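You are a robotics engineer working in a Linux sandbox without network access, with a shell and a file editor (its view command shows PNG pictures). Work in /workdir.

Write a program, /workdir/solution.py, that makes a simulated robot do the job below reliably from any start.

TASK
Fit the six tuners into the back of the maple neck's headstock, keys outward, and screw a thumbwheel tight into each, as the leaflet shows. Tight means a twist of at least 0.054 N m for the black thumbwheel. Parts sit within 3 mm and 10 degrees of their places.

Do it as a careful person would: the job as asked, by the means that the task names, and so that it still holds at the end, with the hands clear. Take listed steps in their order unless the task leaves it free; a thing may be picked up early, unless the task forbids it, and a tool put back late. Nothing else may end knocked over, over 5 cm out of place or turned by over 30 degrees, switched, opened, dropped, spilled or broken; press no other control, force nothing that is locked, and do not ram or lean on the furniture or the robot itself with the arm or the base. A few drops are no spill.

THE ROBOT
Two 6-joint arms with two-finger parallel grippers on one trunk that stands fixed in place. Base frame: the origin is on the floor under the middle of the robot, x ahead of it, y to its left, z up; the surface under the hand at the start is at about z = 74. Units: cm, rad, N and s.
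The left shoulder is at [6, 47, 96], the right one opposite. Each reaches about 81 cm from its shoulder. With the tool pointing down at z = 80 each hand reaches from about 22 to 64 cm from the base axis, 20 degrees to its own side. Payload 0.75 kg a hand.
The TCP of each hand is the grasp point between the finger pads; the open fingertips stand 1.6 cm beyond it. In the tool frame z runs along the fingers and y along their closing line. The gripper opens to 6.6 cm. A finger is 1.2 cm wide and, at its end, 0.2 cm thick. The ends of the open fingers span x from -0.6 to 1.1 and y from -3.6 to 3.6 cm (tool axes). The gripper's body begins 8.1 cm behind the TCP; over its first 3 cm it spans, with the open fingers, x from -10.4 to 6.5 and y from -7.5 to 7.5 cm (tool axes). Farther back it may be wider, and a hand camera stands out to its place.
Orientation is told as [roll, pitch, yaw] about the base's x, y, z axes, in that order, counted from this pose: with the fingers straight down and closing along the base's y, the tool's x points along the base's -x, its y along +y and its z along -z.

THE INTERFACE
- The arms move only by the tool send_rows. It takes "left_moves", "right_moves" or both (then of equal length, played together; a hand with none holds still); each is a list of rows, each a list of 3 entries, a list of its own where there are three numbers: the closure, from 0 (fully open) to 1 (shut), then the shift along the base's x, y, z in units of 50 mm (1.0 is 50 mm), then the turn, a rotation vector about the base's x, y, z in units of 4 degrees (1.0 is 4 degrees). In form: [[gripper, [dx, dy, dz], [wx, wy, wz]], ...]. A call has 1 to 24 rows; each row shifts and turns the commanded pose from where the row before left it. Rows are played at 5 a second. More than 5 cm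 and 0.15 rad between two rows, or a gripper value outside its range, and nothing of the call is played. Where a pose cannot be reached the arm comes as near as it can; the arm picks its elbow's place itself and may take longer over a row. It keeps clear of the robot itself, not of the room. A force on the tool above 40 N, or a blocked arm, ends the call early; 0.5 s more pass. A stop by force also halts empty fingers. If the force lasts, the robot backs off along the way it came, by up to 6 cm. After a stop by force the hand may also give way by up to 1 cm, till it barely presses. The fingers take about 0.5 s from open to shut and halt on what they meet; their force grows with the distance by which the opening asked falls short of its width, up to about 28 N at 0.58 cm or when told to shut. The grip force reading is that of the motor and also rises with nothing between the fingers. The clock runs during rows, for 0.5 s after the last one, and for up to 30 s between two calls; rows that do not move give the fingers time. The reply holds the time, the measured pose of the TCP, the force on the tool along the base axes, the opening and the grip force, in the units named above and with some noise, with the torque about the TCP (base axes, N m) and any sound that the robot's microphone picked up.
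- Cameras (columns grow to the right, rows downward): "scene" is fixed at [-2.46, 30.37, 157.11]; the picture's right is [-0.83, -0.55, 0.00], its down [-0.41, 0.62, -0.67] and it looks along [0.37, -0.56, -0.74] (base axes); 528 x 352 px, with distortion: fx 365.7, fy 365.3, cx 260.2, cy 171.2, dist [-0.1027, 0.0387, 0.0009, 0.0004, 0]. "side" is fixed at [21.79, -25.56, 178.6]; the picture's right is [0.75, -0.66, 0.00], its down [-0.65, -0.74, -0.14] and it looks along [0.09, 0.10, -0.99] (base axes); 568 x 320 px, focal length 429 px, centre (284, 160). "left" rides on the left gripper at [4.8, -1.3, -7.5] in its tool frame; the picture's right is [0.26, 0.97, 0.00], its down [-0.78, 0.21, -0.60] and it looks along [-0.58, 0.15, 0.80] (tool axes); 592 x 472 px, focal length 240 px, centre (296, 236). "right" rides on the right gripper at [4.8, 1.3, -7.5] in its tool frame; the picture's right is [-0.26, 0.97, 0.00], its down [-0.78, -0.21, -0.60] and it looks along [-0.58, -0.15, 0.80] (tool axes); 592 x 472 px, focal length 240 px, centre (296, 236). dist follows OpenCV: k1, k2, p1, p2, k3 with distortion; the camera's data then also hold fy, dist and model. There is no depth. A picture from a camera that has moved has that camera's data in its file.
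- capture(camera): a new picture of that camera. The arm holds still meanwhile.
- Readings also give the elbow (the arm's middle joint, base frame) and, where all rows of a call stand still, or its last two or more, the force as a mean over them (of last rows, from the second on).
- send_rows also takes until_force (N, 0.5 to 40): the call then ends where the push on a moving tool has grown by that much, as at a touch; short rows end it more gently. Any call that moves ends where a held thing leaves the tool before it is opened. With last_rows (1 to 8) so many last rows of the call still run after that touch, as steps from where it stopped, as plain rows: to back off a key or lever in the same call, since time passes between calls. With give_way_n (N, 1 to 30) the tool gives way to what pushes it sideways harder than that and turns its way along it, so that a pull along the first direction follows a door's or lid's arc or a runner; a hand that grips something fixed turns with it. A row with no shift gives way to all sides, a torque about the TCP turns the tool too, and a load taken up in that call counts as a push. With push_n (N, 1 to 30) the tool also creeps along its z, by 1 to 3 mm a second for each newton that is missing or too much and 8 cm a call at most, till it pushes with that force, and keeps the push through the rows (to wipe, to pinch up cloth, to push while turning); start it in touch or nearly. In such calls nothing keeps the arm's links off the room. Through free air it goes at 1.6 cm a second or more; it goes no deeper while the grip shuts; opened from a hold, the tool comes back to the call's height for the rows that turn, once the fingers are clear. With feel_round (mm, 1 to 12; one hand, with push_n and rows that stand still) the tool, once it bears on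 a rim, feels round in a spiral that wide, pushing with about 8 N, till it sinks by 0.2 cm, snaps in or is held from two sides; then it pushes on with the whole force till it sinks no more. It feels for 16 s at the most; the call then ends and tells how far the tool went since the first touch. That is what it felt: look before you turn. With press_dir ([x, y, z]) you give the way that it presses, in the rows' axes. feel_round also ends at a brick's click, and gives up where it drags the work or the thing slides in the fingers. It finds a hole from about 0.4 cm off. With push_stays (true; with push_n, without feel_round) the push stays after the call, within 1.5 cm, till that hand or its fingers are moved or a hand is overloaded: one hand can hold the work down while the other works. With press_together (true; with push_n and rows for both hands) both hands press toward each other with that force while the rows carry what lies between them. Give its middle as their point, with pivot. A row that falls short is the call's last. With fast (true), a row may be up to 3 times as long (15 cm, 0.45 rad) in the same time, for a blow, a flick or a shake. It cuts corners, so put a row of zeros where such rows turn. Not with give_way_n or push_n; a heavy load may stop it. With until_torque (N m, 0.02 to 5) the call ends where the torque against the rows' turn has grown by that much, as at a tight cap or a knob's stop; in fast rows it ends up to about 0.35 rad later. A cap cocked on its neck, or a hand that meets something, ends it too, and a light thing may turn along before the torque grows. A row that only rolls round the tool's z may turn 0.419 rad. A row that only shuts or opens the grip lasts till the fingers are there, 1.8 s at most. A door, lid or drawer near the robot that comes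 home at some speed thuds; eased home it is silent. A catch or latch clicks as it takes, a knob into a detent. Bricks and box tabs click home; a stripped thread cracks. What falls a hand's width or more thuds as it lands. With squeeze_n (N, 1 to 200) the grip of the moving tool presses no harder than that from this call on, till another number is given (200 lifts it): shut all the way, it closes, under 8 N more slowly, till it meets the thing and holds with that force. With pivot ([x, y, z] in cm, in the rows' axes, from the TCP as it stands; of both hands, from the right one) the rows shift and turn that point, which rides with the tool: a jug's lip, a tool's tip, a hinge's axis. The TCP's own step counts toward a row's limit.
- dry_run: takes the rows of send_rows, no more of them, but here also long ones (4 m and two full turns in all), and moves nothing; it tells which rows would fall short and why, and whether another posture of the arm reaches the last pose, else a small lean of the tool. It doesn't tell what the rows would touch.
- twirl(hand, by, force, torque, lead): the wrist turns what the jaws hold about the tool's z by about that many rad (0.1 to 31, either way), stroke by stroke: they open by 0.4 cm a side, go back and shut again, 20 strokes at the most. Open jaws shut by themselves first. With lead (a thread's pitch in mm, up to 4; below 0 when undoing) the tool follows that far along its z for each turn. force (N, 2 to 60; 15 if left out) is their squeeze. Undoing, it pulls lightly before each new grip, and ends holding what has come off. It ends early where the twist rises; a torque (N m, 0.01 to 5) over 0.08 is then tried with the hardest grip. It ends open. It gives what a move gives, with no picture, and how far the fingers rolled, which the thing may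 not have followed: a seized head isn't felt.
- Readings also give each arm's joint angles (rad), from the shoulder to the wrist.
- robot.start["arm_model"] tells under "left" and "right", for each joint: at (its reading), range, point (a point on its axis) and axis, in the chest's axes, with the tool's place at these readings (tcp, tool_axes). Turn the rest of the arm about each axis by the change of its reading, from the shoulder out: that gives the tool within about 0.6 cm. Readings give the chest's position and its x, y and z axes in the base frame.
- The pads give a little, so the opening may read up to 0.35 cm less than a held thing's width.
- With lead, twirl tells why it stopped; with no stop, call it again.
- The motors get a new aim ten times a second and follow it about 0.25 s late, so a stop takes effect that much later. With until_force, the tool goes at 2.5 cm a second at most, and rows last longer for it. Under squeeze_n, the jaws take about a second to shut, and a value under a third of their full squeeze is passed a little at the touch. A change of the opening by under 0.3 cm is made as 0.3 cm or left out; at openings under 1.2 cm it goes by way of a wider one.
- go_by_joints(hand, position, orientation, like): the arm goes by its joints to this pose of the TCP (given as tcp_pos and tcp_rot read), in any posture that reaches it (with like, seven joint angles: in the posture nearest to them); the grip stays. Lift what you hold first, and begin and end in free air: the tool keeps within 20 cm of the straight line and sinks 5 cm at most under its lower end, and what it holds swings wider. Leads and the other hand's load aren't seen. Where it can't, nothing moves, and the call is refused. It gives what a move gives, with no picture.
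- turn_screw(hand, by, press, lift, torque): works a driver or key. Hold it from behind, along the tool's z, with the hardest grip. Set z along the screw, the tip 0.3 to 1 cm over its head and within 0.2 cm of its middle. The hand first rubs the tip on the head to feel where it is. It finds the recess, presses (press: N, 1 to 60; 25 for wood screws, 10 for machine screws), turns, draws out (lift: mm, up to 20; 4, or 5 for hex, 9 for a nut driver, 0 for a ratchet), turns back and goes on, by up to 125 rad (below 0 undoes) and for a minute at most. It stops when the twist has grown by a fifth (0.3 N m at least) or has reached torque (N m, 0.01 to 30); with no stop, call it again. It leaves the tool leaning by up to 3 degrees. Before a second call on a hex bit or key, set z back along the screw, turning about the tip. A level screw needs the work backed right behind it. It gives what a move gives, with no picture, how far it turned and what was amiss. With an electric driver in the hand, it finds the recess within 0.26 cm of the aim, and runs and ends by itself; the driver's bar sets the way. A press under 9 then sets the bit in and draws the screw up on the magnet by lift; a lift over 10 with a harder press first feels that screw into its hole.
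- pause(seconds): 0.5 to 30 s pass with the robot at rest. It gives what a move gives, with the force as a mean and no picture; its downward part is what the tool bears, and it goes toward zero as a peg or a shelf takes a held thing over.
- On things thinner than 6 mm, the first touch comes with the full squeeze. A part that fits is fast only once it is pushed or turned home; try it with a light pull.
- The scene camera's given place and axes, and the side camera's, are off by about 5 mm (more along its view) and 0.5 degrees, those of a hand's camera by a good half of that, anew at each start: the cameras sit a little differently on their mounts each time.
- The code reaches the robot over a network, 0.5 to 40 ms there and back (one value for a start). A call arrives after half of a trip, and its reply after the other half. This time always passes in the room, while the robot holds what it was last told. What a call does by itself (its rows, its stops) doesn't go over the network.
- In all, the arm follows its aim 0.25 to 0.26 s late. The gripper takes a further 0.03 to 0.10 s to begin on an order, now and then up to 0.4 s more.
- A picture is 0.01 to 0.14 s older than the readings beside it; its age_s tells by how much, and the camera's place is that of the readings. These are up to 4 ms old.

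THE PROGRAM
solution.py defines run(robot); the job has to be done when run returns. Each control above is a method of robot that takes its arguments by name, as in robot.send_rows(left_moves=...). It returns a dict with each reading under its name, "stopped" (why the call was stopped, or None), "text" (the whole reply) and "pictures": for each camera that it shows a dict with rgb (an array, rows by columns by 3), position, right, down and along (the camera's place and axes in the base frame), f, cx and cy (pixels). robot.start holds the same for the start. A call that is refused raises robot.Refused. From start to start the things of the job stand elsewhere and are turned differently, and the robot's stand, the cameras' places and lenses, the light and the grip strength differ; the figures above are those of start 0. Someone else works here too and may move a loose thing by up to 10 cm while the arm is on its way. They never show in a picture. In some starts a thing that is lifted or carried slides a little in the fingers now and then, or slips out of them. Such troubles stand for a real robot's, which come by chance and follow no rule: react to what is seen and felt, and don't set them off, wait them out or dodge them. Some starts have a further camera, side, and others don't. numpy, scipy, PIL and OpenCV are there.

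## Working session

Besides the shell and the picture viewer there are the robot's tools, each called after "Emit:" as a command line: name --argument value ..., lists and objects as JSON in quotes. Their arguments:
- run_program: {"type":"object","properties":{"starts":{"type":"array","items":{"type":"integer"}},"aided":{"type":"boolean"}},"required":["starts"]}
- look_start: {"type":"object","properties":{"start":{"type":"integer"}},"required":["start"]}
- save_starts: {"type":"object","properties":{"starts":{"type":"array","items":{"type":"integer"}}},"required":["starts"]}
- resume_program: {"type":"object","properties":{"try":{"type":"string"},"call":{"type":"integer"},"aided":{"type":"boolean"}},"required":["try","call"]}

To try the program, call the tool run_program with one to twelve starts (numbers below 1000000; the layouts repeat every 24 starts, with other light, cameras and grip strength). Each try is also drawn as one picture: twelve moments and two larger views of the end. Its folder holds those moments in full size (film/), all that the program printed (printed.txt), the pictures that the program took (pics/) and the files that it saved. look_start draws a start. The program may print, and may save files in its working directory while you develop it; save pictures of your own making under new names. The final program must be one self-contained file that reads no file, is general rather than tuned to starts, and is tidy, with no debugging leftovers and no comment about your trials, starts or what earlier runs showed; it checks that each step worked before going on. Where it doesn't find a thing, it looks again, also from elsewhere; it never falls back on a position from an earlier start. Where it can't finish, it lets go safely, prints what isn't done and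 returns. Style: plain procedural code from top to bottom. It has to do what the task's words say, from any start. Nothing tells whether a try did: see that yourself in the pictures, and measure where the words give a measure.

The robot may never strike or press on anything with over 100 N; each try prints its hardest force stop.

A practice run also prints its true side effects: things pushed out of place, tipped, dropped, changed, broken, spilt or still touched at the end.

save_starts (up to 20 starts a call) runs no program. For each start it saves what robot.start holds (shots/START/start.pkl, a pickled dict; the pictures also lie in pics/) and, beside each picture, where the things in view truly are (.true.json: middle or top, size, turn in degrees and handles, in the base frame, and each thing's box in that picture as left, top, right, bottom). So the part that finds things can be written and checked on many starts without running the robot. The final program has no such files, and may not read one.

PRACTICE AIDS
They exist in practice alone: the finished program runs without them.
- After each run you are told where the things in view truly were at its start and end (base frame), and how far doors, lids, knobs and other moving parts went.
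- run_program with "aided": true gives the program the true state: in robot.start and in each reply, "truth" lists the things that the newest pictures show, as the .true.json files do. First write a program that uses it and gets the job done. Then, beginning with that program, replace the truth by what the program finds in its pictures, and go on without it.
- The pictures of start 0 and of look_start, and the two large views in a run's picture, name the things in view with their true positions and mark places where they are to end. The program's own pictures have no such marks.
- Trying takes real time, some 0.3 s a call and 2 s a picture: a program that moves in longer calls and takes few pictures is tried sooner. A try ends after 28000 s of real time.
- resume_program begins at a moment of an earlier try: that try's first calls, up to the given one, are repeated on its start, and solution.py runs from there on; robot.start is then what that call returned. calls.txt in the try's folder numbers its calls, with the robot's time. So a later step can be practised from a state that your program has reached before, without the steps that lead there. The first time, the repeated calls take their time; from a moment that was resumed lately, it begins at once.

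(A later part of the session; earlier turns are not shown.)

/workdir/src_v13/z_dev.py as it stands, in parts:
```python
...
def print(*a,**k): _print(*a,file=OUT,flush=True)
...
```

View /workdir/runs/069_start458/film.png

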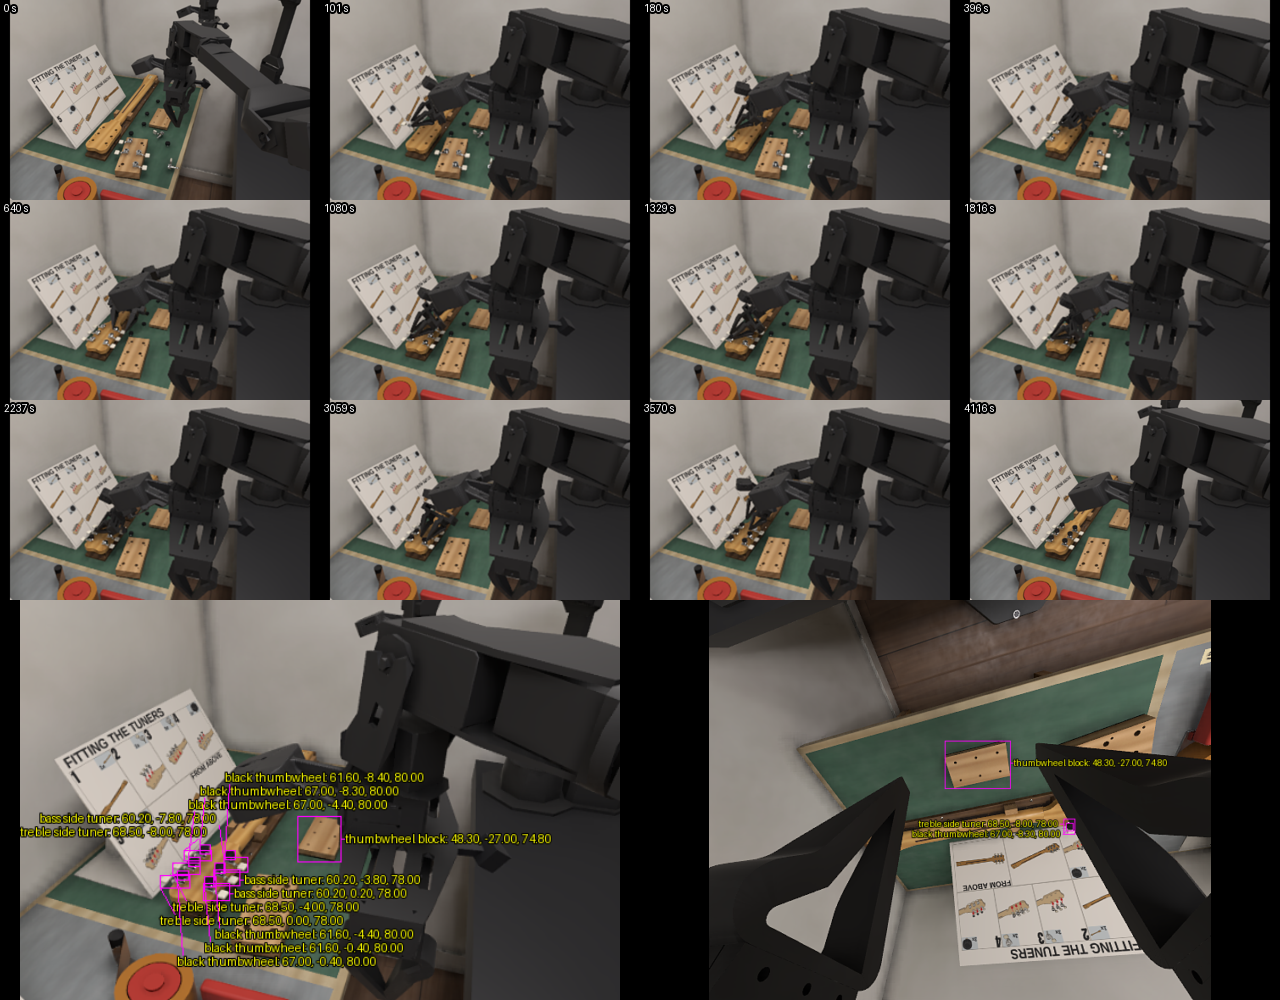

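Emit:
run_program --starts '[468,469,470,471,472,473,474,475,476,477,478,479]'

```text
start 468: the program ran to its end; ended at 2907 s after 1485 calls; force stops 0; side effects: none; picture: runs/070_start468/film.png
truly, at the start (base frame, cm): treble side tuner middle [45.1, 6.9, 75.3], turned -3.0 degrees; treble side tuner middle [40.5, -5.5, 76.6], turned -90.0 degrees; treble side tuner middle [40.5, -11.0, 76.6], turned -90.0 degrees; bass side tuner middle [35.5, 6.5, 75.3], turned -29.0 degrees; bass side tuner middle [33.1, -5.5, 76.6], turned -90.0 degrees; bass side tuner middle [36.5, -17.4, 74.8], turned -36.0 degrees; black thumbwheel middle [29.2, -15.6, 74.8], turned 91.0 degrees; black thumbwheel middle [39.2, -40.6, 74.8], turned -168.0 degrees; black thumbwheel middle [33.5, -37.0, 74.8], turned 86.0 degrees; black thumbwheel middle [46.5, -37.2, 74.8], turned -167.0 degrees; black thumbwheel middle [28.6, -25.0, 74.8], turned -161.0 degrees; black thumbwheel middle [46.1, -28.7, 74.8], turned 65.0 degrees; thumbwheel block middle [38.3, -27.0, 74.8], turned -90.0 degrees; tuner block middle [36.8, -5.7, 75.6], turned -90.0 degrees; maple guitar neck middle [54.3, -29.2, 77.6], turned -90.0 degrees; red tape gun middle [45.7, 19.4, 76.9], turned 2.0 degrees
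truly, at the end (base frame, cm): treble side tuner middle [58.6, -8.0, 78.0], turned -94.0 degrees; treble side tuner middle [58.6, 0.0, 78.0], turned -94.0 degrees; treble side tuner middle [58.6, -4.0, 78.0], turned -93.0 degrees; bass side tuner middle [50.2, -7.8, 78.0], turned -94.0 degrees; bass side tuner middle [50.3, 0.2, 78.0], turned -94.0 degrees; bass side tuner middle [50.3, -3.8, 78.0], turned -94.0 degrees; black thumbwheel middle [57.1, -0.3, 80.0], turned -2.0 degrees; black thumbwheel middle [57.1, -4.3, 80.0], turned -47.0 degrees; black thumbwheel middle [51.7, -8.3, 80.0], turned 93.0 degrees; black thumbwheel middle [51.7, -4.3, 80.0], turned -80.0 degrees; black thumbwheel middle [51.7, -0.3, 80.0], turned 125.0 degrees; black thumbwheel middle [57.1, -8.3, 80.0], turned 122.0 degrees; thumbwheel block middle [38.3, -27.0, 74.8], turned -90.0 degrees; maple guitar neck middle [54.3, -28.6, 77.6], turned -90.0 degrees; brown carton right bottom flap middle [34.8, 39.0, 74.4], turned to -0.0 degrees (shut 90.0, open 0.0); brown carton back bottom flap middle [34.4, 42.5, 75.1], turned to 0.0 degrees (shut 90.0, open 0.0)
truly, parts that move: brown carton right bottom flap turns from 90 (shut) to 0 (open) degrees: -0 at the start, -0 to -0 on the way, -0 at the end; brown carton back bottom flap turns from 90 (shut) to 0 (open) degrees: 0 at the start, 0 to 0 on the way, 0 at the end; brown carton right wall turns from 90 (shut) to 0 (open) degrees: 2 at the start, 2 to 2 on the way, 2 at the end

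start 469: the program ran to its end; ended at 2688 s after 1284 calls; force stops 0; side effects: none; picture: runs/070_start469/film.png
truly, at the start (base frame, cm): treble side tuner middle [44.5, 4.1, 76.6], turned -96.0 degrees; treble side tuner middle [43.9, -1.4, 76.6], turned -96.0 degrees; treble side tuner middle [43.3, -6.9, 76.6], turned -96.0 degrees; bass side tuner middle [37.2, 4.9, 76.6], turned -96.0 degrees; bass side tuner middle [36.6, -0.6, 76.6], turned -96.0 degrees; bass side tuner middle [36.0, -6.1, 76.6], turned -96.0 degrees; black thumbwheel middle [46.3, -24.8, 74.8], turned 157.0 degrees; black thumbwheel middle [41.0, -49.0, 74.8], turned 150.0 degrees; black thumbwheel middle [30.5, -44.6, 74.8], turned 21.0 degrees; black thumbwheel middle [30.5, -14.4, 74.8], turned 82.0 degrees; black thumbwheel middle [46.2, -29.9, 74.8], turned 152.0 degrees; black thumbwheel middle [28.5, -33.1, 74.8], turned 7.0 degrees; tuner block middle [40.2, -1.2, 75.6], turned -96.0 degrees; thumbwheel block middle [38.3, -27.0, 74.8], turned -90.0 degrees; maple guitar neck middle [54.3, -29.2, 77.6], turned -90.0 degrees; red tape gun middle [45.7, 19.4, 76.9], turned 2.0 degrees
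truly, at the end (base frame, cm): treble side tuner middle [58.5, -7.8, 78.0], turned -94.0 degrees; treble side tuner middle [58.5, 0.2, 78.0], turned -94.0 degrees; treble side tuner middle [58.5, -3.8, 78.0], turned -94.0 degrees; bass side tuner middle [50.2, -3.6, 78.0], turned -94.0 degrees; bass side tuner middle [50.2, 0.3, 78.0], turned -93.0 degrees; bass side tuner middle [50.2, -7.6, 78.0], turned -94.0 degrees; black thumbwheel middle [57.0, -0.2, 80.0], turned -129.0 degrees; black thumbwheel middle [57.0, -8.2, 80.0], turned -84.0 degrees; black thumbwheel middle [51.6, -4.2, 80.0], turned 173.0 degrees; black thumbwheel middle [51.6, -8.2, 80.0], turned -121.0 degrees; black thumbwheel middle [57.0, -4.2, 80.0], turned -129.0 degrees; black thumbwheel middle [51.6, -0.2, 80.0], turned -66.0 degrees; brown carton right bottom flap middle [34.8, 39.0, 74.4], turned to -0.0 degrees (shut 90.0, open 0.0); thumbwheel block middle [38.3, -27.0, 74.8], turned -90.0 degrees; brown carton back bottom flap middle [34.4, 42.5, 75.1], turned to 0.0 degrees (shut 90.0, open 0.0); maple guitar neck middle [54.3, -28.4, 77.6], turned -90.0 degrees
truly, parts that move: brown carton right bottom flap turns from 90 (shut) to 0 (open) degrees: -0 at the start, -0 to -0 on the way, -0 at the end; brown carton back bottom flap turns from 90 (shut) to 0 (open) degrees: 0 at the start, 0 to 0 on the way, 0 at the end; brown carton right wall turns from 90 (shut) to 0 (open) degrees: 2 at the start, 2 to 2 on the way, 2 at the end

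start 470: the program ran to its end; ended at 2732 s after 1291 calls; force stops 0; side effects: none; picture: runs/070_start470/film.png
truly, at the start (base frame, cm): treble side tuner middle [42.3, 0.4, 75.3], turned 52.0 degrees; treble side tuner middle [40.5, -5.5, 76.6], turned -90.0 degrees; treble side tuner middle [31.3, -16.7, 75.3], turned -105.0 degrees; bass side tuner middle [42.3, 7.7, 75.3], turned 169.0 degrees; bass side tuner middle [33.1, -5.5, 76.6], turned -90.0 degrees; bass side tuner middle [33.1, -11.0, 76.6], turned -90.0 degrees; black thumbwheel middle [45.3, -15.8, 74.8], turned -118.0 degrees; black thumbwheel middle [40.0, -20.1, 75.6], turned -81.0 degrees; black thumbwheel middle [47.0, -35.1, 74.8], turned 38.0 degrees; black thumbwheel middle [29.1, -22.5, 74.8], turned 142.0 degrees; black thumbwheel middle [43.1, -40.3, 74.8], turned 122.0 degrees; black thumbwheel middle [37.0, -40.3, 74.8], turned -92.0 degrees; tuner block middle [36.8, -5.8, 75.6], turned -90.0 degrees; maple guitar neck middle [54.3, -29.2, 77.6], turned -90.0 degrees; red tape gun middle [45.7, 19.4, 76.9], turned 2.0 degrees; thumbwheel block middle [38.3, -27.0, 74.8], turned -90.0 degrees
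truly, at the end (base frame, cm): treble side tuner middle [58.6, -7.5, 78.0], turned -93.0 degrees; treble side tuner middle [58.6, 0.5, 78.0], turned -94.0 degrees; treble side tuner middle [58.6, -3.5, 78.0], turned -93.0 degrees; bass side tuner middle [50.2, -7.3, 78.0], turned -94.0 degrees; bass side tuner middle [50.3, 0.7, 78.0], turned -94.0 degrees; bass side tuner middle [50.2, -3.3, 78.0], turned -94.0 degrees; black thumbwheel middle [57.1, -3.8, 80.0], turned -65.0 degrees; black thumbwheel middle [51.7, -7.8, 80.0], turned 13.0 degrees; black thumbwheel middle [57.1, -7.8, 80.0], turned 102.0 degrees; black thumbwheel middle [51.7, -3.8, 80.0], turned 167.0 degrees; black thumbwheel middle [57.1, 0.2, 80.0], turned -126.0 degrees; black thumbwheel middle [51.7, 0.2, 80.0], turned -5.0 degrees; maple guitar neck middle [54.3, -28.1, 77.6], turned -90.0 degrees; thumbwheel block middle [38.3, -27.0, 74.8], turned -90.0 degrees; brown carton right bottom flap middle [34.8, 39.0, 74.4], turned to -0.0 degrees (shut 90.0, open 0.0); brown carton back bottom flap middle [34.4, 42.5, 75.1], turned to 0.0 degrees (shut 90.0, open 0.0)
truly, parts that move: brown carton right bottom flap turns from 90 (shut) to 0 (open) degrees: -0 at the start, -0 to -0 on the way, -0 at the end; brown carton back bottom flap turns from 90 (shut) to 0 (open) degrees: 0 at the start, 0 to 0 on the way, 0 at the end; brown carton right wall turns from 90 (shut) to 0 (open) degrees: 2 at the start, 2 to 2 on the way, 2 at the end

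start 471: the program ran to its end; ended at 2849 s after 1379 calls; force stops 0; side effects: none; picture: runs/070_start471/film.png
truly, at the start (base frame, cm): treble side tuner middle [37.8, 4.6, 75.3], turned 176.0 degrees; treble side tuner middle [42.3, -5.2, 76.6], turned -88.0 degrees; treble side tuner middle [42.5, -10.7, 76.6], turned -88.0 degrees; bass side tuner middle [34.8, 0.0, 76.6], turned -88.0 degrees; bass side tuner middle [35.0, -5.5, 76.6], turned -88.0 degrees; bass side tuner middle [35.2, -11.0, 76.6], turned -88.0 degrees; black thumbwheel middle [43.0, -21.3, 74.9], turned -25.0 degrees; black thumbwheel middle [40.2, -40.1, 74.8], turned 91.0 degrees; black thumbwheel middle [33.2, -38.8, 74.8], turned -100.0 degrees; black thumbwheel middle [29.4, -5.9, 74.8], turned 54.0 degrees; black thumbwheel middle [28.5, -15.2, 74.8], turned 3.0 degrees; black thumbwheel middle [30.0, -19.6, 74.8], turned -57.0 degrees; tuner block middle [38.7, -5.6, 75.6], turned -88.0 degrees; maple guitar neck middle [54.3, -29.2, 77.6], turned -90.0 degrees; red tape gun middle [45.7, 19.4, 76.9], turned 2.0 degrees; thumbwheel block middle [39.1, -28.2, 74.8], turned -111.0 degrees
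truly, at the end (base frame, cm): treble side tuner middle [58.5, -8.0, 78.0], turned -94.0 degrees; treble side tuner middle [58.5, 0.0, 78.0], turned -94.0 degrees; treble side tuner middle [58.5, -4.0, 78.0], turned -94.0 degrees; bass side tuner middle [50.1, -7.8, 78.0], turned -94.0 degrees; bass side tuner middle [50.1, -3.8, 78.0], turned -94.0 degrees; bass side tuner middle [50.2, 0.2, 78.0], turned -94.0 degrees; black thumbwheel middle [51.6, -4.4, 80.0], turned -4.0 degrees; black thumbwheel middle [51.6, -8.4, 80.0], turned -23.0 degrees; black thumbwheel middle [51.6, -0.4, 80.0], turned -13.0 degrees; black thumbwheel middle [57.0, -4.4, 80.0], turned -1.0 degrees; black thumbwheel middle [57.0, -8.4, 80.0], turned -83.0 degrees; black thumbwheel middle [57.0, -0.4, 80.0], turned -139.0 degrees; maple guitar neck middle [54.3, -28.6, 77.6], turned -90.0 degrees; thumbwheel block middle [39.1, -28.2, 74.8], turned -111.0 degrees; brown carton right bottom flap middle [34.8, 39.0, 74.4], turned to -0.0 degrees (shut 90.0, open 0.0); brown carton back bottom flap middle [34.4, 42.5, 75.1], turned to 0.0 degrees (shut 90.0, open 0.0)
truly, parts that move: brown carton right bottom flap turns from 90 (shut) to 0 (open) degrees: -0 at the start, -0 to -0 on the way, -0 at the end; brown carton back bottom flap turns from 90 (shut) to 0 (open) degrees: 0 at the start, 0 to 0 on the way, 0 at the end; brown carton right wall turns from 90 (shut) to 0 (open) degrees: 2 at the start, 2 to 2 on the way, 2 at the end

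start 472: the program ran to its end; ended at 2652 s after 1312 calls; force stops 1, the hardest at 40 N; side effects: none; picture: runs/070_start472/film.png
truly, at the start (base frame, cm): treble side tuner middle [41.6, 3.0, 76.6], turned -69.0 degrees; treble side tuner middle [43.6, -2.1, 76.6], turned -69.0 degrees; treble side tuner middle [45.5, -7.2, 76.6], turned -69.0 degrees; bass side tuner middle [34.7, 0.3, 76.6], turned -69.0 degrees; bass side tuner middle [36.7, -4.8, 76.6], turned -69.0 degrees; bass side tuner middle [38.7, -9.9, 76.6], turned -69.0 degrees; black thumbwheel middle [29.3, -26.8, 74.8], turned -71.0 degrees; black thumbwheel middle [33.1, -17.1, 74.8], turned 41.0 degrees; black thumbwheel middle [45.1, -23.3, 74.8], turned 152.0 degrees; black thumbwheel middle [45.5, -34.7, 74.8], turned -112.0 degrees; black thumbwheel middle [45.3, -45.4, 74.8], turned -42.0 degrees; black thumbwheel middle [46.0, -27.2, 74.8], turned 174.0 degrees; tuner block middle [40.2, -3.6, 75.6], turned -69.0 degrees; red tape gun middle [45.7, 19.4, 76.9], turned 2.0 degrees; thumbwheel block middle [38.3, -27.0, 74.8], turned -90.0 degrees; maple guitar neck middle [54.3, -29.2, 77.6], turned -90.0 degrees
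truly, at the end (base frame, cm): treble side tuner middle [58.5, 0.2, 78.0], turned -94.0 degrees; treble side tuner middle [58.5, -7.8, 78.0], turned -94.0 degrees; treble side tuner middle [58.5, -3.8, 78.0], turned -94.0 degrees; bass side tuner middle [50.2, -3.7, 78.0], turned -94.0 degrees; bass side tuner middle [50.2, 0.3, 78.0], turned -94.0 degrees; bass side tuner middle [50.2, -7.6, 78.0], turned -94.0 degrees; black thumbwheel middle [51.7, -4.2, 80.0], turned 14.0 degrees; black thumbwheel middle [51.7, -0.2, 80.0], turned 56.0 degrees; black thumbwheel middle [51.6, -8.2, 80.0], turned -49.0 degrees; black thumbwheel middle [57.0, -0.2, 80.0], turned -26.0 degrees; black thumbwheel middle [57.0, -4.2, 80.0], turned 64.0 degrees; black thumbwheel middle [57.0, -8.2, 80.0], turned 159.0 degrees; thumbwheel block middle [38.3, -27.0, 74.8], turned -90.0 degrees; maple guitar neck middle [54.3, -28.4, 77.6], turned -90.0 degrees; brown carton right bottom flap middle [34.8, 39.0, 74.4], turned to -0.0 degrees (shut 90.0, open 0.0); brown carton back bottom flap middle [34.4, 42.5, 75.1], turned to 0.0 degrees (shut 90.0, open 0.0)
truly, parts that move: brown carton right bottom flap turns from 90 (shut) to 0 (open) degrees: -0 at the start, -0 to -0 on the way, -0 at the end; brown carton back bottom flap turns from 90 (shut) to 0 (open) degrees: 0 at the start, 0 to 0 on the way, 0 at the end

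start 473: the program ran to its end; ended at 2737 s after 1355 calls; force stops 2, the hardest at 40 N; side effects: none; picture: runs/070_start473/film.png
truly, at the start (base frame, cm): treble side tuner middle [38.7, -3.1, 76.6], turned -103.0 degrees; treble side tuner middle [37.4, -8.5, 76.6], turned -103.0 degrees; treble side tuner middle [36.1, -13.8, 76.6], turned -103.0 degrees; bass side tuner middle [32.4, 4.9, 75.3], turned -81.0 degrees; bass side tuner middle [30.2, -6.7, 76.6], turned -103.0 degrees; bass side tuner middle [28.9, -12.1, 76.6], turned -103.0 degrees; black thumbwheel middle [42.7, -19.5, 74.8], turned -36.0 degrees; black thumbwheel middle [33.6, -39.4, 74.8], turned 125.0 degrees; black thumbwheel middle [46.2, -15.0, 74.8], turned -95.0 degrees; black thumbwheel middle [29.0, -26.0, 74.8], turned 79.0 degrees; black thumbwheel middle [38.4, -39.7, 74.8], turned -57.0 degrees; black thumbwheel middle [45.0, -38.7, 74.8], turned 62.0 degrees; tuner block middle [33.8, -7.8, 75.6], turned -103.0 degrees; red tape gun middle [45.7, 19.4, 76.9], turned 2.0 degrees; thumbwheel block middle [38.3, -27.0, 74.8], turned -90.0 degrees; maple guitar neck middle [54.3, -29.2, 77.6], turned -90.0 degrees
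truly, at the end (base frame, cm): treble side tuner middle [58.4, -4.0, 78.0], turned -94.0 degrees; treble side tuner middle [58.4, -8.0, 78.0], turned -93.0 degrees; treble side tuner middle [58.4, 0.0, 78.0], turned -94.0 degrees; bass side tuner middle [50.1, 0.1, 78.0], turned -94.0 degrees; bass side tuner middle [50.1, -7.9, 78.0], turned -94.0 degrees; bass side tuner middle [50.1, -3.9, 78.0], turned -94.0 degrees; black thumbwheel middle [56.9, -0.4, 80.0], turned 97.0 degrees; black thumbwheel middle [56.9, -4.4, 80.0], turned -142.0 degrees; black thumbwheel middle [51.5, -8.4, 80.0], turned -111.0 degrees; black thumbwheel middle [51.5, -4.4, 80.0], turned 5.0 degrees; black thumbwheel middle [51.5, -0.4, 80.0], turned 51.0 degrees; black thumbwheel middle [56.9, -8.4, 80.0], turned 31.0 degrees; thumbwheel block middle [38.3, -27.0, 74.8], turned -90.0 degrees; maple guitar neck middle [54.2, -28.7, 77.6], turned -90.0 degrees; brown carton right bottom flap middle [34.8, 39.0, 74.4], turned to -0.0 degrees (shut 90.0, open 0.0); brown carton back bottom flap middle [34.4, 42.5, 75.1], turned to 0.0 degrees (shut 90.0, open 0.0)
truly, parts that move: brown carton right bottom flap turns from 90 (shut) to 0 (open) degrees: -0 at the start, -0 to -0 on the way, -0 at the end; brown carton back bottom flap turns from 90 (shut) to 0 (open) degrees: 0 at the start, 0 to 0 on the way, 0 at the end; brown carton right wall turns from 90 (shut) to 0 (open) degrees: 2 at the start, 2 to 2 on the way, 2 at the end

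start 474: the program ran to its end; ended at 2683 s after 1311 calls; force stops 0; side effects: none; picture: runs/070_start474/film.png
truly, at the start (base frame, cm): treble side tuner middle [40.5, 0.0, 76.6], turned -90.0 degrees; treble side tuner middle [40.5, -5.5, 76.6], turned -90.0 degrees; treble side tuner middle [30.1, -17.5, 75.3], turned 16.0 degrees; bass side tuner middle [37.8, 7.1, 75.3], turned -118.0 degrees; bass side tuner middle [33.1, -5.5, 76.6], turned -90.0 degrees; bass side tuner middle [33.1, -11.0, 76.6], turned -90.0 degrees; black thumbwheel middle [46.3, -20.7, 74.8], turned -35.0 degrees; black thumbwheel middle [45.0, -27.4, 74.8], turned 127.0 degrees; black thumbwheel middle [43.5, -15.8, 74.8], turned -73.0 degrees; black thumbwheel middle [26.3, -35.5, 74.8], turned 128.0 degrees; black thumbwheel middle [30.6, -25.0, 74.8], turned -146.0 degrees; black thumbwheel middle [39.1, -40.2, 74.8], turned -113.0 degrees; tuner block middle [36.8, -5.7, 75.6], turned -90.0 degrees; thumbwheel block middle [38.3, -27.0, 74.8], turned -90.0 degrees; maple guitar neck middle [54.3, -29.2, 77.6], turned -90.0 degrees; red tape gun middle [45.7, 19.4, 76.9], turned 2.0 degrees
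truly, at the end (base frame, cm): treble side tuner middle [58.6, 0.1, 78.0], turned -94.0 degrees; treble side tuner middle [58.6, -3.9, 78.0], turned -94.0 degrees; treble side tuner middle [58.6, -7.9, 78.0], turned -94.0 degrees; bass side tuner middle [50.2, -7.7, 78.0], turned -95.0 degrees; bass side tuner middle [50.2, -3.7, 78.0], turned -94.0 degrees; bass side tuner middle [50.3, 0.3, 78.0], turned -94.0 degrees; black thumbwheel middle [57.1, -4.3, 80.0], turned 33.0 degrees; black thumbwheel middle [57.1, -8.3, 80.0], turned 173.0 degrees; black thumbwheel middle [57.1, -0.3, 80.0], turned -125.0 degrees; black thumbwheel middle [51.7, -8.3, 80.0], turned 54.0 degrees; black thumbwheel middle [51.7, -4.3, 80.0], turned -47.0 degrees; black thumbwheel middle [51.7, -0.3, 80.0], turned -7.0 degrees; thumbwheel block middle [38.3, -27.0, 74.8], turned -90.0 degrees; maple guitar neck middle [54.3, -28.5, 77.6], turned -90.0 degrees; brown carton right bottom flap middle [34.8, 39.0, 74.4], turned to -0.0 degrees (shut 90.0, open 0.0); brown carton back bottom flap middle [34.4, 42.5, 75.1], turned to 0.0 degrees (shut 90.0, open 0.0)
truly, parts that move: brown carton right bottom flap turns from 90 (shut) to 0 (open) degrees: -0 at the start, -0 to -0 on the way, -0 at the end; brown carton back bottom flap turns from 90 (shut) to 0 (open) degrees: 0 at the start, 0 to 0 on the way, 0 at the end

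start 475: the program ran to its end; ended at 2523 s after 1226 calls; force stops 0; side effects: none; picture: runs/070_start475/film.png
truly, at the start (base frame, cm): treble side tuner middle [42.5, 0.0, 76.6], turned -88.0 degrees; treble side tuner middle [42.7, -5.5, 76.6], turned -88.0 degrees; treble side tuner middle [42.9, -11.0, 76.6], turned -88.0 degrees; bass side tuner middle [35.2, -0.2, 76.6], turned -88.0 degrees; bass side tuner middle [35.3, -5.7, 76.6], turned -88.0 degrees; bass side tuner middle [35.5, -11.2, 76.6], turned -88.0 degrees; black thumbwheel middle [30.6, -29.2, 74.8], turned 130.0 degrees; black thumbwheel middle [32.7, -49.2, 74.8], turned 9.0 degrees; black thumbwheel middle [34.3, -19.4, 74.8], turned 49.0 degrees; black thumbwheel middle [47.2, -26.2, 74.8], turned 173.0 degrees; black thumbwheel middle [27.5, -38.0, 74.8], turned 161.0 degrees; black thumbwheel middle [46.2, -32.8, 74.8], turned 77.0 degrees; tuner block middle [39.0, -5.8, 75.6], turned -88.0 degrees; thumbwheel block middle [38.3, -32.0, 74.8], turned -90.0 degrees; red tape gun middle [45.7, 14.4, 76.9], turned 2.0 degrees; maple guitar neck middle [54.3, -34.2, 77.6], turned -90.0 degrees
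truly, at the end (base frame, cm): treble side tuner middle [58.4, -4.6, 78.0], turned -93.0 degrees; treble side tuner middle [58.4, -8.6, 78.0], turned -94.0 degrees; treble side tuner middle [58.4, -12.6, 78.0], turned -94.0 degrees; bass side tuner middle [50.1, -4.4, 78.0], turned -94.0 degrees; bass side tuner middle [50.1, -12.4, 78.0], turned -94.0 degrees; bass side tuner middle [50.1, -8.4, 78.0], turned -94.0 degrees; black thumbwheel middle [51.5, -5.0, 80.0], turned -175.0 degrees; black thumbwheel middle [51.5, -9.0, 80.0], turned 5.0 degrees; black thumbwheel middle [56.9, -5.0, 80.0], turned 117.0 degrees; black thumbwheel middle [56.9, -12.9, 80.0], turned -161.0 degrees; black thumbwheel middle [51.5, -13.0, 80.0], turned 177.0 degrees; black thumbwheel middle [56.9, -9.0, 80.0], turned 140.0 degrees; thumbwheel block middle [38.3, -32.0, 74.8], turned -90.0 degrees; maple guitar neck middle [54.2, -33.2, 77.6], turned -90.0 degrees; brown carton back bottom flap middle [34.4, 37.5, 75.1], turned to 0.0 degrees (shut 90.0, open 0.0); brown carton right bottom flap middle [34.8, 34.0, 74.4], turned to -0.0 degrees (shut 90.0, open 0.0)
truly, parts that move: brown carton back bottom flap turns from 90 (shut) to 0 (open) degrees: 0 at the start, 0 to 0 on the way, 0 at the end; brown carton right bottom flap turns from 90 (shut) to 0 (open) degrees: -0 at the start, -0 to -0 on the way, -0 at the end; brown carton right wall turns from 90 (shut) to 0 (open) degrees: 2 at the start, 2 to 2 on the way, 2 at the end

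start 476: the program ran to its end; ended at 2697 s after 1323 calls; force stops 0; side effects: none; picture: runs/070_start476/film.png
truly, at the start (base frame, cm): treble side tuner middle [45.1, 1.9, 75.3], turned -116.0 degrees; treble side tuner middle [40.5, -5.5, 76.6], turned -90.0 degrees; treble side tuner middle [40.5, -11.0, 76.6], turned -90.0 degrees; bass side tuner middle [38.7, 6.6, 75.3], turned -81.0 degrees; bass side tuner middle [33.1, -5.5, 76.6], turned -90.0 degrees; bass side tuner middle [33.1, -11.0, 76.6], turned -90.0 degrees; black thumbwheel middle [29.6, -15.7, 74.8], turned 35.0 degrees; black thumbwheel middle [45.6, -19.8, 74.8], turned 5.0 degrees; black thumbwheel middle [47.0, -41.7, 74.8], turned 100.0 degrees; black thumbwheel middle [29.3, -20.1, 74.8], turned 104.0 degrees; black thumbwheel middle [33.1, -37.9, 74.8], turned -43.0 degrees; black thumbwheel middle [40.1, -39.8, 74.8], turned 106.0 degrees; tuner block middle [36.8, -5.8, 75.6], turned -90.0 degrees; maple guitar neck middle [54.3, -29.2, 77.6], turned -90.0 degrees; thumbwheel block middle [38.3, -27.0, 74.8], turned -90.0 degrees; red tape gun middle [45.7, 19.4, 76.9], turned 2.0 degrees
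truly, at the end (base frame, cm): treble side tuner middle [58.5, -7.7, 78.0], turned -93.0 degrees; treble side tuner middle [58.5, -3.7, 78.0], turned -93.0 degrees; treble side tuner middle [58.5, 0.3, 78.0], turned -94.0 degrees; bass side tuner middle [50.1, -7.6, 78.0], turned -94.0 degrees; bass side tuner middle [50.1, -3.6, 78.0], turned -94.0 degrees; bass side tuner middle [50.1, 0.4, 78.0], turned -94.0 degrees; black thumbwheel middle [51.6, -4.1, 80.0], turned 111.0 degrees; black thumbwheel middle [57.0, -0.1, 80.0], turned -33.0 degrees; black thumbwheel middle [57.0, -8.1, 80.0], turned 168.0 degrees; black thumbwheel middle [51.6, -0.1, 80.0], turned 33.0 degrees; black thumbwheel middle [51.6, -8.1, 80.0], turned -115.0 degrees; black thumbwheel middle [57.0, -4.1, 80.0], turned -158.0 degrees; maple guitar neck middle [54.3, -28.3, 77.6], turned -90.0 degrees; thumbwheel block middle [38.3, -27.0, 74.8], turned -90.0 degrees; brown carton right bottom flap middle [34.8, 39.0, 74.4], turned to -0.0 degrees (shut 90.0, open 0.0); brown carton back bottom flap middle [34.4, 42.5, 75.1], turned to 0.0 degrees (shut 90.0, open 0.0)
truly, parts that move: brown carton right bottom flap turns from 90 (shut) to 0 (open) degrees: -0 at the start, -0 to -0 on the way, -0 at the end; brown carton back bottom flap turns from 90 (shut) to 0 (open) degrees: 0 at the start, 0 to 0 on the way, 0 at the end; brown carton right wall turns from 90 (shut) to 0 (open) degrees: 2 at the start, 2 to 2 on the way, 2 at the end

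start 477: the program ran to its end; ended at 3155 s after 1562 calls; force stops 1, the hardest at 40 N; side effects: none; picture: runs/070_start477/film.png
truly, at the start (base frame, cm): treble side tuner middle [34.5, 6.7, 75.3], turned -112.0 degrees; treble side tuner middle [40.5, -5.5, 76.6], turned -90.0 degrees; treble side tuner middle [40.5, -11.0, 76.6], turned -90.0 degrees; bass side tuner middle [27.0, 5.2, 75.3], turned -42.0 degrees; bass side tuner middle [33.1, -5.5, 76.6], turned -90.0 degrees; bass side tuner middle [33.1, -11.0, 76.6], turned -90.0 degrees; black thumbwheel middle [31.9, -22.2, 75.5], turned -108.0 degrees; black thumbwheel middle [29.6, -41.9, 74.8], turned -147.0 degrees; black thumbwheel middle [43.8, -47.9, 74.8], turned -82.0 degrees; black thumbwheel middle [28.4, -18.1, 74.8], turned -147.0 degrees; black thumbwheel middle [45.5, -26.9, 74.8], turned 141.0 degrees; black thumbwheel middle [45.5, -43.8, 74.8], turned -52.0 degrees; tuner block middle [36.8, -5.8, 75.6], turned -90.0 degrees; red tape gun middle [45.7, 19.4, 76.9], turned 2.0 degrees; thumbwheel block middle [36.2, -24.8, 74.8], turned -90.0 degrees; maple guitar neck middle [54.3, -29.2, 77.6], turned -90.0 degrees
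truly, at the end (base frame, cm): treble side tuner middle [58.4, -7.9, 78.0], turned -94.0 degrees; treble side tuner middle [58.4, 0.1, 78.0], turned -94.0 degrees; treble side tuner middle [58.4, -3.9, 78.0], turned -94.0 degrees; bass side tuner middle [50.1, -7.7, 78.0], turned -94.0 degrees; bass side tuner middle [50.1, 0.3, 78.0], turned -94.0 degrees; bass side tuner middle [50.1, -3.7, 78.0], turned -94.0 degrees; black thumbwheel middle [51.5, -4.3, 80.0], turned 60.0 degrees; black thumbwheel middle [51.5, -0.3, 80.0], turned 164.0 degrees; black thumbwheel middle [56.9, -4.2, 80.0], turned 36.0 degrees; black thumbwheel middle [56.9, -8.2, 80.0], turned 132.0 degrees; black thumbwheel middle [51.5, -8.3, 80.0], turned -95.0 degrees; black thumbwheel middle [56.9, -0.2, 80.0], turned 64.0 degrees; thumbwheel block middle [36.6, -24.4, 74.8], turned -91.0 degrees; maple guitar neck middle [54.2, -28.5, 77.6], turned -90.0 degrees; brown carton right bottom flap middle [34.8, 39.0, 74.4], turned to -0.0 degrees (shut 90.0, open 0.0); brown carton back bottom flap middle [34.4, 42.5, 75.1], turned to 0.0 degrees (shut 90.0, open 0.0)
truly, parts that move: brown carton right bottom flap turns from 90 (shut) to 0 (open) degrees: -0 at the start, -0 to -0 on the way, -0 at the end; brown carton back bottom flap turns from 90 (shut) to 0 (open) degrees: 0 at the start, 0 to 0 on the way, 0 at the end; brown carton right wall turns from 90 (shut) to 0 (open) degrees: 2 at the start, 2 to 2 on the way, 2 at the end

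start 478: the program ran to its end; ended at 2745 s after 1377 calls; force stops 0; side effects: none; picture: runs/070_start478/film.png
truly, at the start (base frame, cm): treble side tuner middle [40.2, 3.5, 76.6], turned -102.0 degrees; treble side tuner middle [39.1, -1.9, 76.6], turned -102.0 degrees; treble side tuner middle [37.9, -7.2, 76.6], turned -102.0 degrees; bass side tuner middle [33.0, 5.1, 76.6], turned -102.0 degrees; bass side tuner middle [31.9, -0.3, 76.6], turned -102.0 degrees; bass side tuner middle [30.7, -5.7, 76.6], turned -102.0 degrees; black thumbwheel middle [30.0, -31.0, 74.8], turned 178.0 degrees; black thumbwheel middle [30.1, -35.0, 74.8], turned 159.0 degrees; black thumbwheel middle [41.4, -48.1, 74.8], turned 12.0 degrees; black thumbwheel middle [46.0, -36.9, 74.8], turned -41.0 degrees; black thumbwheel middle [46.8, -46.7, 74.8], turned -110.0 degrees; black thumbwheel middle [28.2, -22.7, 74.8], turned -44.0 degrees; tuner block middle [35.4, -1.3, 75.6], turned -102.0 degrees; red tape gun middle [45.7, 19.4, 76.9], turned 2.0 degrees; thumbwheel block middle [38.3, -27.0, 74.8], turned -90.0 degrees; maple guitar neck middle [54.3, -29.2, 77.6], turned -90.0 degrees
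truly, at the end (base frame, cm): treble side tuner middle [58.4, -7.4, 78.0], turned -93.0 degrees; treble side tuner middle [58.5, 0.6, 78.0], turned -94.0 degrees; treble side tuner middle [58.4, -3.4, 78.0], turned -93.0 degrees; bass side tuner middle [50.1, -7.2, 78.0], turned -94.0 degrees; bass side tuner middle [50.1, -3.2, 78.0], turned -94.0 degrees; bass side tuner middle [50.1, 0.8, 78.0], turned -94.0 degrees; black thumbwheel middle [51.5, 0.2, 80.0], turned 114.0 degrees; black thumbwheel middle [51.5, -3.8, 80.0], turned 95.0 degrees; black thumbwheel middle [56.9, -7.8, 80.0], turned 138.0 degrees; black thumbwheel middle [56.9, 0.3, 80.0], turned 72.0 degrees; black thumbwheel middle [51.5, -7.8, 80.0], turned -142.0 degrees; black thumbwheel middle [56.9, -3.8, 80.0], turned -117.0 degrees; thumbwheel block middle [38.3, -27.0, 74.8], turned -90.0 degrees; brown carton right bottom flap middle [34.8, 39.0, 74.4], turned to -0.0 degrees (shut 90.0, open 0.0); maple guitar neck middle [54.2, -28.0, 77.6], turned -90.0 degrees; brown carton back bottom flap middle [34.4, 42.5, 75.1], turned to 0.0 degrees (shut 90.0, open 0.0)
truly, parts that move: brown carton right bottom flap turns from 90 (shut) to 0 (open) degrees: -0 at the start, -0 to -0 on the way, -0 at the end; brown carton back bottom flap turns from 90 (shut) to 0 (open) degrees: 0 at the start, 0 to 0 on the way, 0 at the end; brown carton right wall turns from 90 (shut) to 0 (open) degrees: 2 at the start, 2 to 2 on the way, 2 at the end

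start 479: the program ran to its end; ended at 2766 s after 1413 calls; force stops 0; side effects: none; picture: runs/070_start479/film.png
truly, at the start (base frame, cm): treble side tuner middle [44.1, -1.1, 76.6], turned -97.0 degrees; treble side tuner middle [43.5, -6.6, 76.6], turned -97.0 degrees; treble side tuner middle [42.8, -12.1, 76.6], turned -97.0 degrees; bass side tuner middle [37.9, 7.8, 75.3], turned -92.0 degrees; bass side tuner middle [36.2, -5.7, 76.6], turned -97.0 degrees; bass side tuner middle [35.5, -11.2, 76.6], turned -97.0 degrees; black thumbwheel middle [47.4, -34.2, 74.8], turned 96.0 degrees; black thumbwheel middle [46.4, -29.2, 74.8], turned 60.0 degrees; black thumbwheel middle [35.6, -42.4, 74.8], turned 53.0 degrees; black thumbwheel middle [31.3, -18.4, 74.8], turned -28.0 degrees; black thumbwheel middle [30.2, -25.2, 74.8], turned 61.0 degrees; black thumbwheel middle [38.4, -37.5, 74.8], turned -62.0 degrees; thumbwheel block middle [38.3, -27.0, 74.8], turned -90.0 degrees; maple guitar neck middle [54.3, -29.2, 77.6], turned -90.0 degrees; tuner block middle [39.8, -6.3, 75.6], turned -97.0 degrees; tuner leaflet middle [70.5, -23.4, 87.3], turned -90.0 degrees
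truly, at the end (base frame, cm): treble side tuner middle [58.6, 0.1, 78.0], turned -94.0 degrees; treble side tuner middle [58.6, -7.9, 78.0], turned -94.0 degrees; treble side tuner middle [58.6, -3.9, 78.0], turned -94.0 degrees; bass side tuner middle [50.2, -7.7, 78.0], turned -95.0 degrees; bass side tuner middle [50.3, 0.2, 78.0], turned -94.0 degrees; bass side tuner middle [50.3, -3.7, 78.0], turned -94.0 degrees; black thumbwheel middle [57.1, -4.3, 80.0], turned 174.0 degrees; black thumbwheel middle [51.7, -8.3, 80.0], turned 128.0 degrees; black thumbwheel middle [51.7, -4.3, 80.0], turned -165.0 degrees; black thumbwheel middle [57.1, -0.3, 80.0], turned 57.0 degrees; black thumbwheel middle [57.1, -8.3, 80.0], turned 140.0 degrees; black thumbwheel middle [51.7, -0.3, 80.0], turned 32.0 degrees; thumbwheel block middle [38.3, -27.0, 74.8], turned -90.0 degrees; maple guitar neck middle [54.3, -28.5, 77.6], turned -90.0 degrees; brown carton right bottom flap middle [34.8, 39.0, 74.4], turned to -0.0 degrees (shut 90.0, open 0.0); brown carton back bottom flap middle [34.4, 42.5, 75.1], turned to 0.0 degrees (shut 90.0, open 0.0)
truly, parts that move: brown carton right bottom flap turns from 90 (shut) to 0 (open) degrees: -0 at the start, -0 to -0 on the way, -0 at the end; brown carton back bottom flap turns from 90 (shut) to 0 (open) degrees: 0 at the start, 0 to 0 on the way, 0 at the end; brown carton right wall turns from 90 (shut) to 0 (open) degrees: 2 at the start, 2 to 2 on the way, 2 at the end
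```

```bash
cd /workdir; echo "Not done lines: $(cat runs/069_*/printed.txt runs/070_*/printed.txt | grep -c 'Not done')"; cmp solution.py runs/070_start479/solution.py && cmp solution.py runs/069_start456/solution.py && echo "solution.py is the tried file"; python3 - <<'E'
import glob,re
out=[]
for d in sorted(glob.glob('runs/069_*')+glob.glob('runs/070_*')):
    s=''.join('c' if 'capture' in l else 'm' for l in open(d+'/calls.txt'))
    runs=[m.group().count('c') for m in re.finditer(r'(?:m{1,3}c)+',s[70:])]
    n=sum(r//18 for r in runs)
    if n: out.append((d[-3:],n))
print('tries with a repeated survey:',out)
E
grep -nE "#" solution.py | grep -iE "trial|start [0-9]|run [0-9]|debug|earlier" ; grep -n "print(" solution.py
```

```text
Not done lines: 0
solution.py is the tried file
tries with a repeated survey: [('456', 1), ('457', 1), ('458', 1), ('459', 1), ('460', 1), ('461', 1), ('462', 1), ('463', 1), ('464', 1), ('465', 1), ('466', 2), ('467', 1), ('468', 1), ('469', 2), ('470', 1), ('471', 2), ('472', 2), ('473', 2), ('474', 2), ('475', 1), ('476', 1), ('477', 4), ('478', 2), ('479', 2)]
1853:            print(f"Not done: no tuner in the {place}.")
1855:            print(f"Not done: no tight thumbwheel in the {place}.")
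1863:        print("Not done: the headstock was not found.")
```

```bash
cd /workdir; python3 - <<'E'
import glob,re
out=[]
for d in sorted(glob.glob('runs/069_*')+glob.glob('runs/070_*')):
    s=''.join('c' if 'capture' in l else 'm' for l in open(d+'/calls.txt'))[70:]
    n=sum(m.group().count('c')//18 for m in re.finditer(r'(?:m{1,3}c)+',s) if m.end()<len(s)-10)
    if n: out.append((d[-3:],n))
print(len(out),'tries with a new survey before the final check:',out)
E
```

```text
9 tries with a new survey before the final check: [('466', 1), ('469', 1), ('471', 1), ('472', 1), ('473', 1), ('474', 1), ('477', 3), ('478', 1), ('479', 1)]
```

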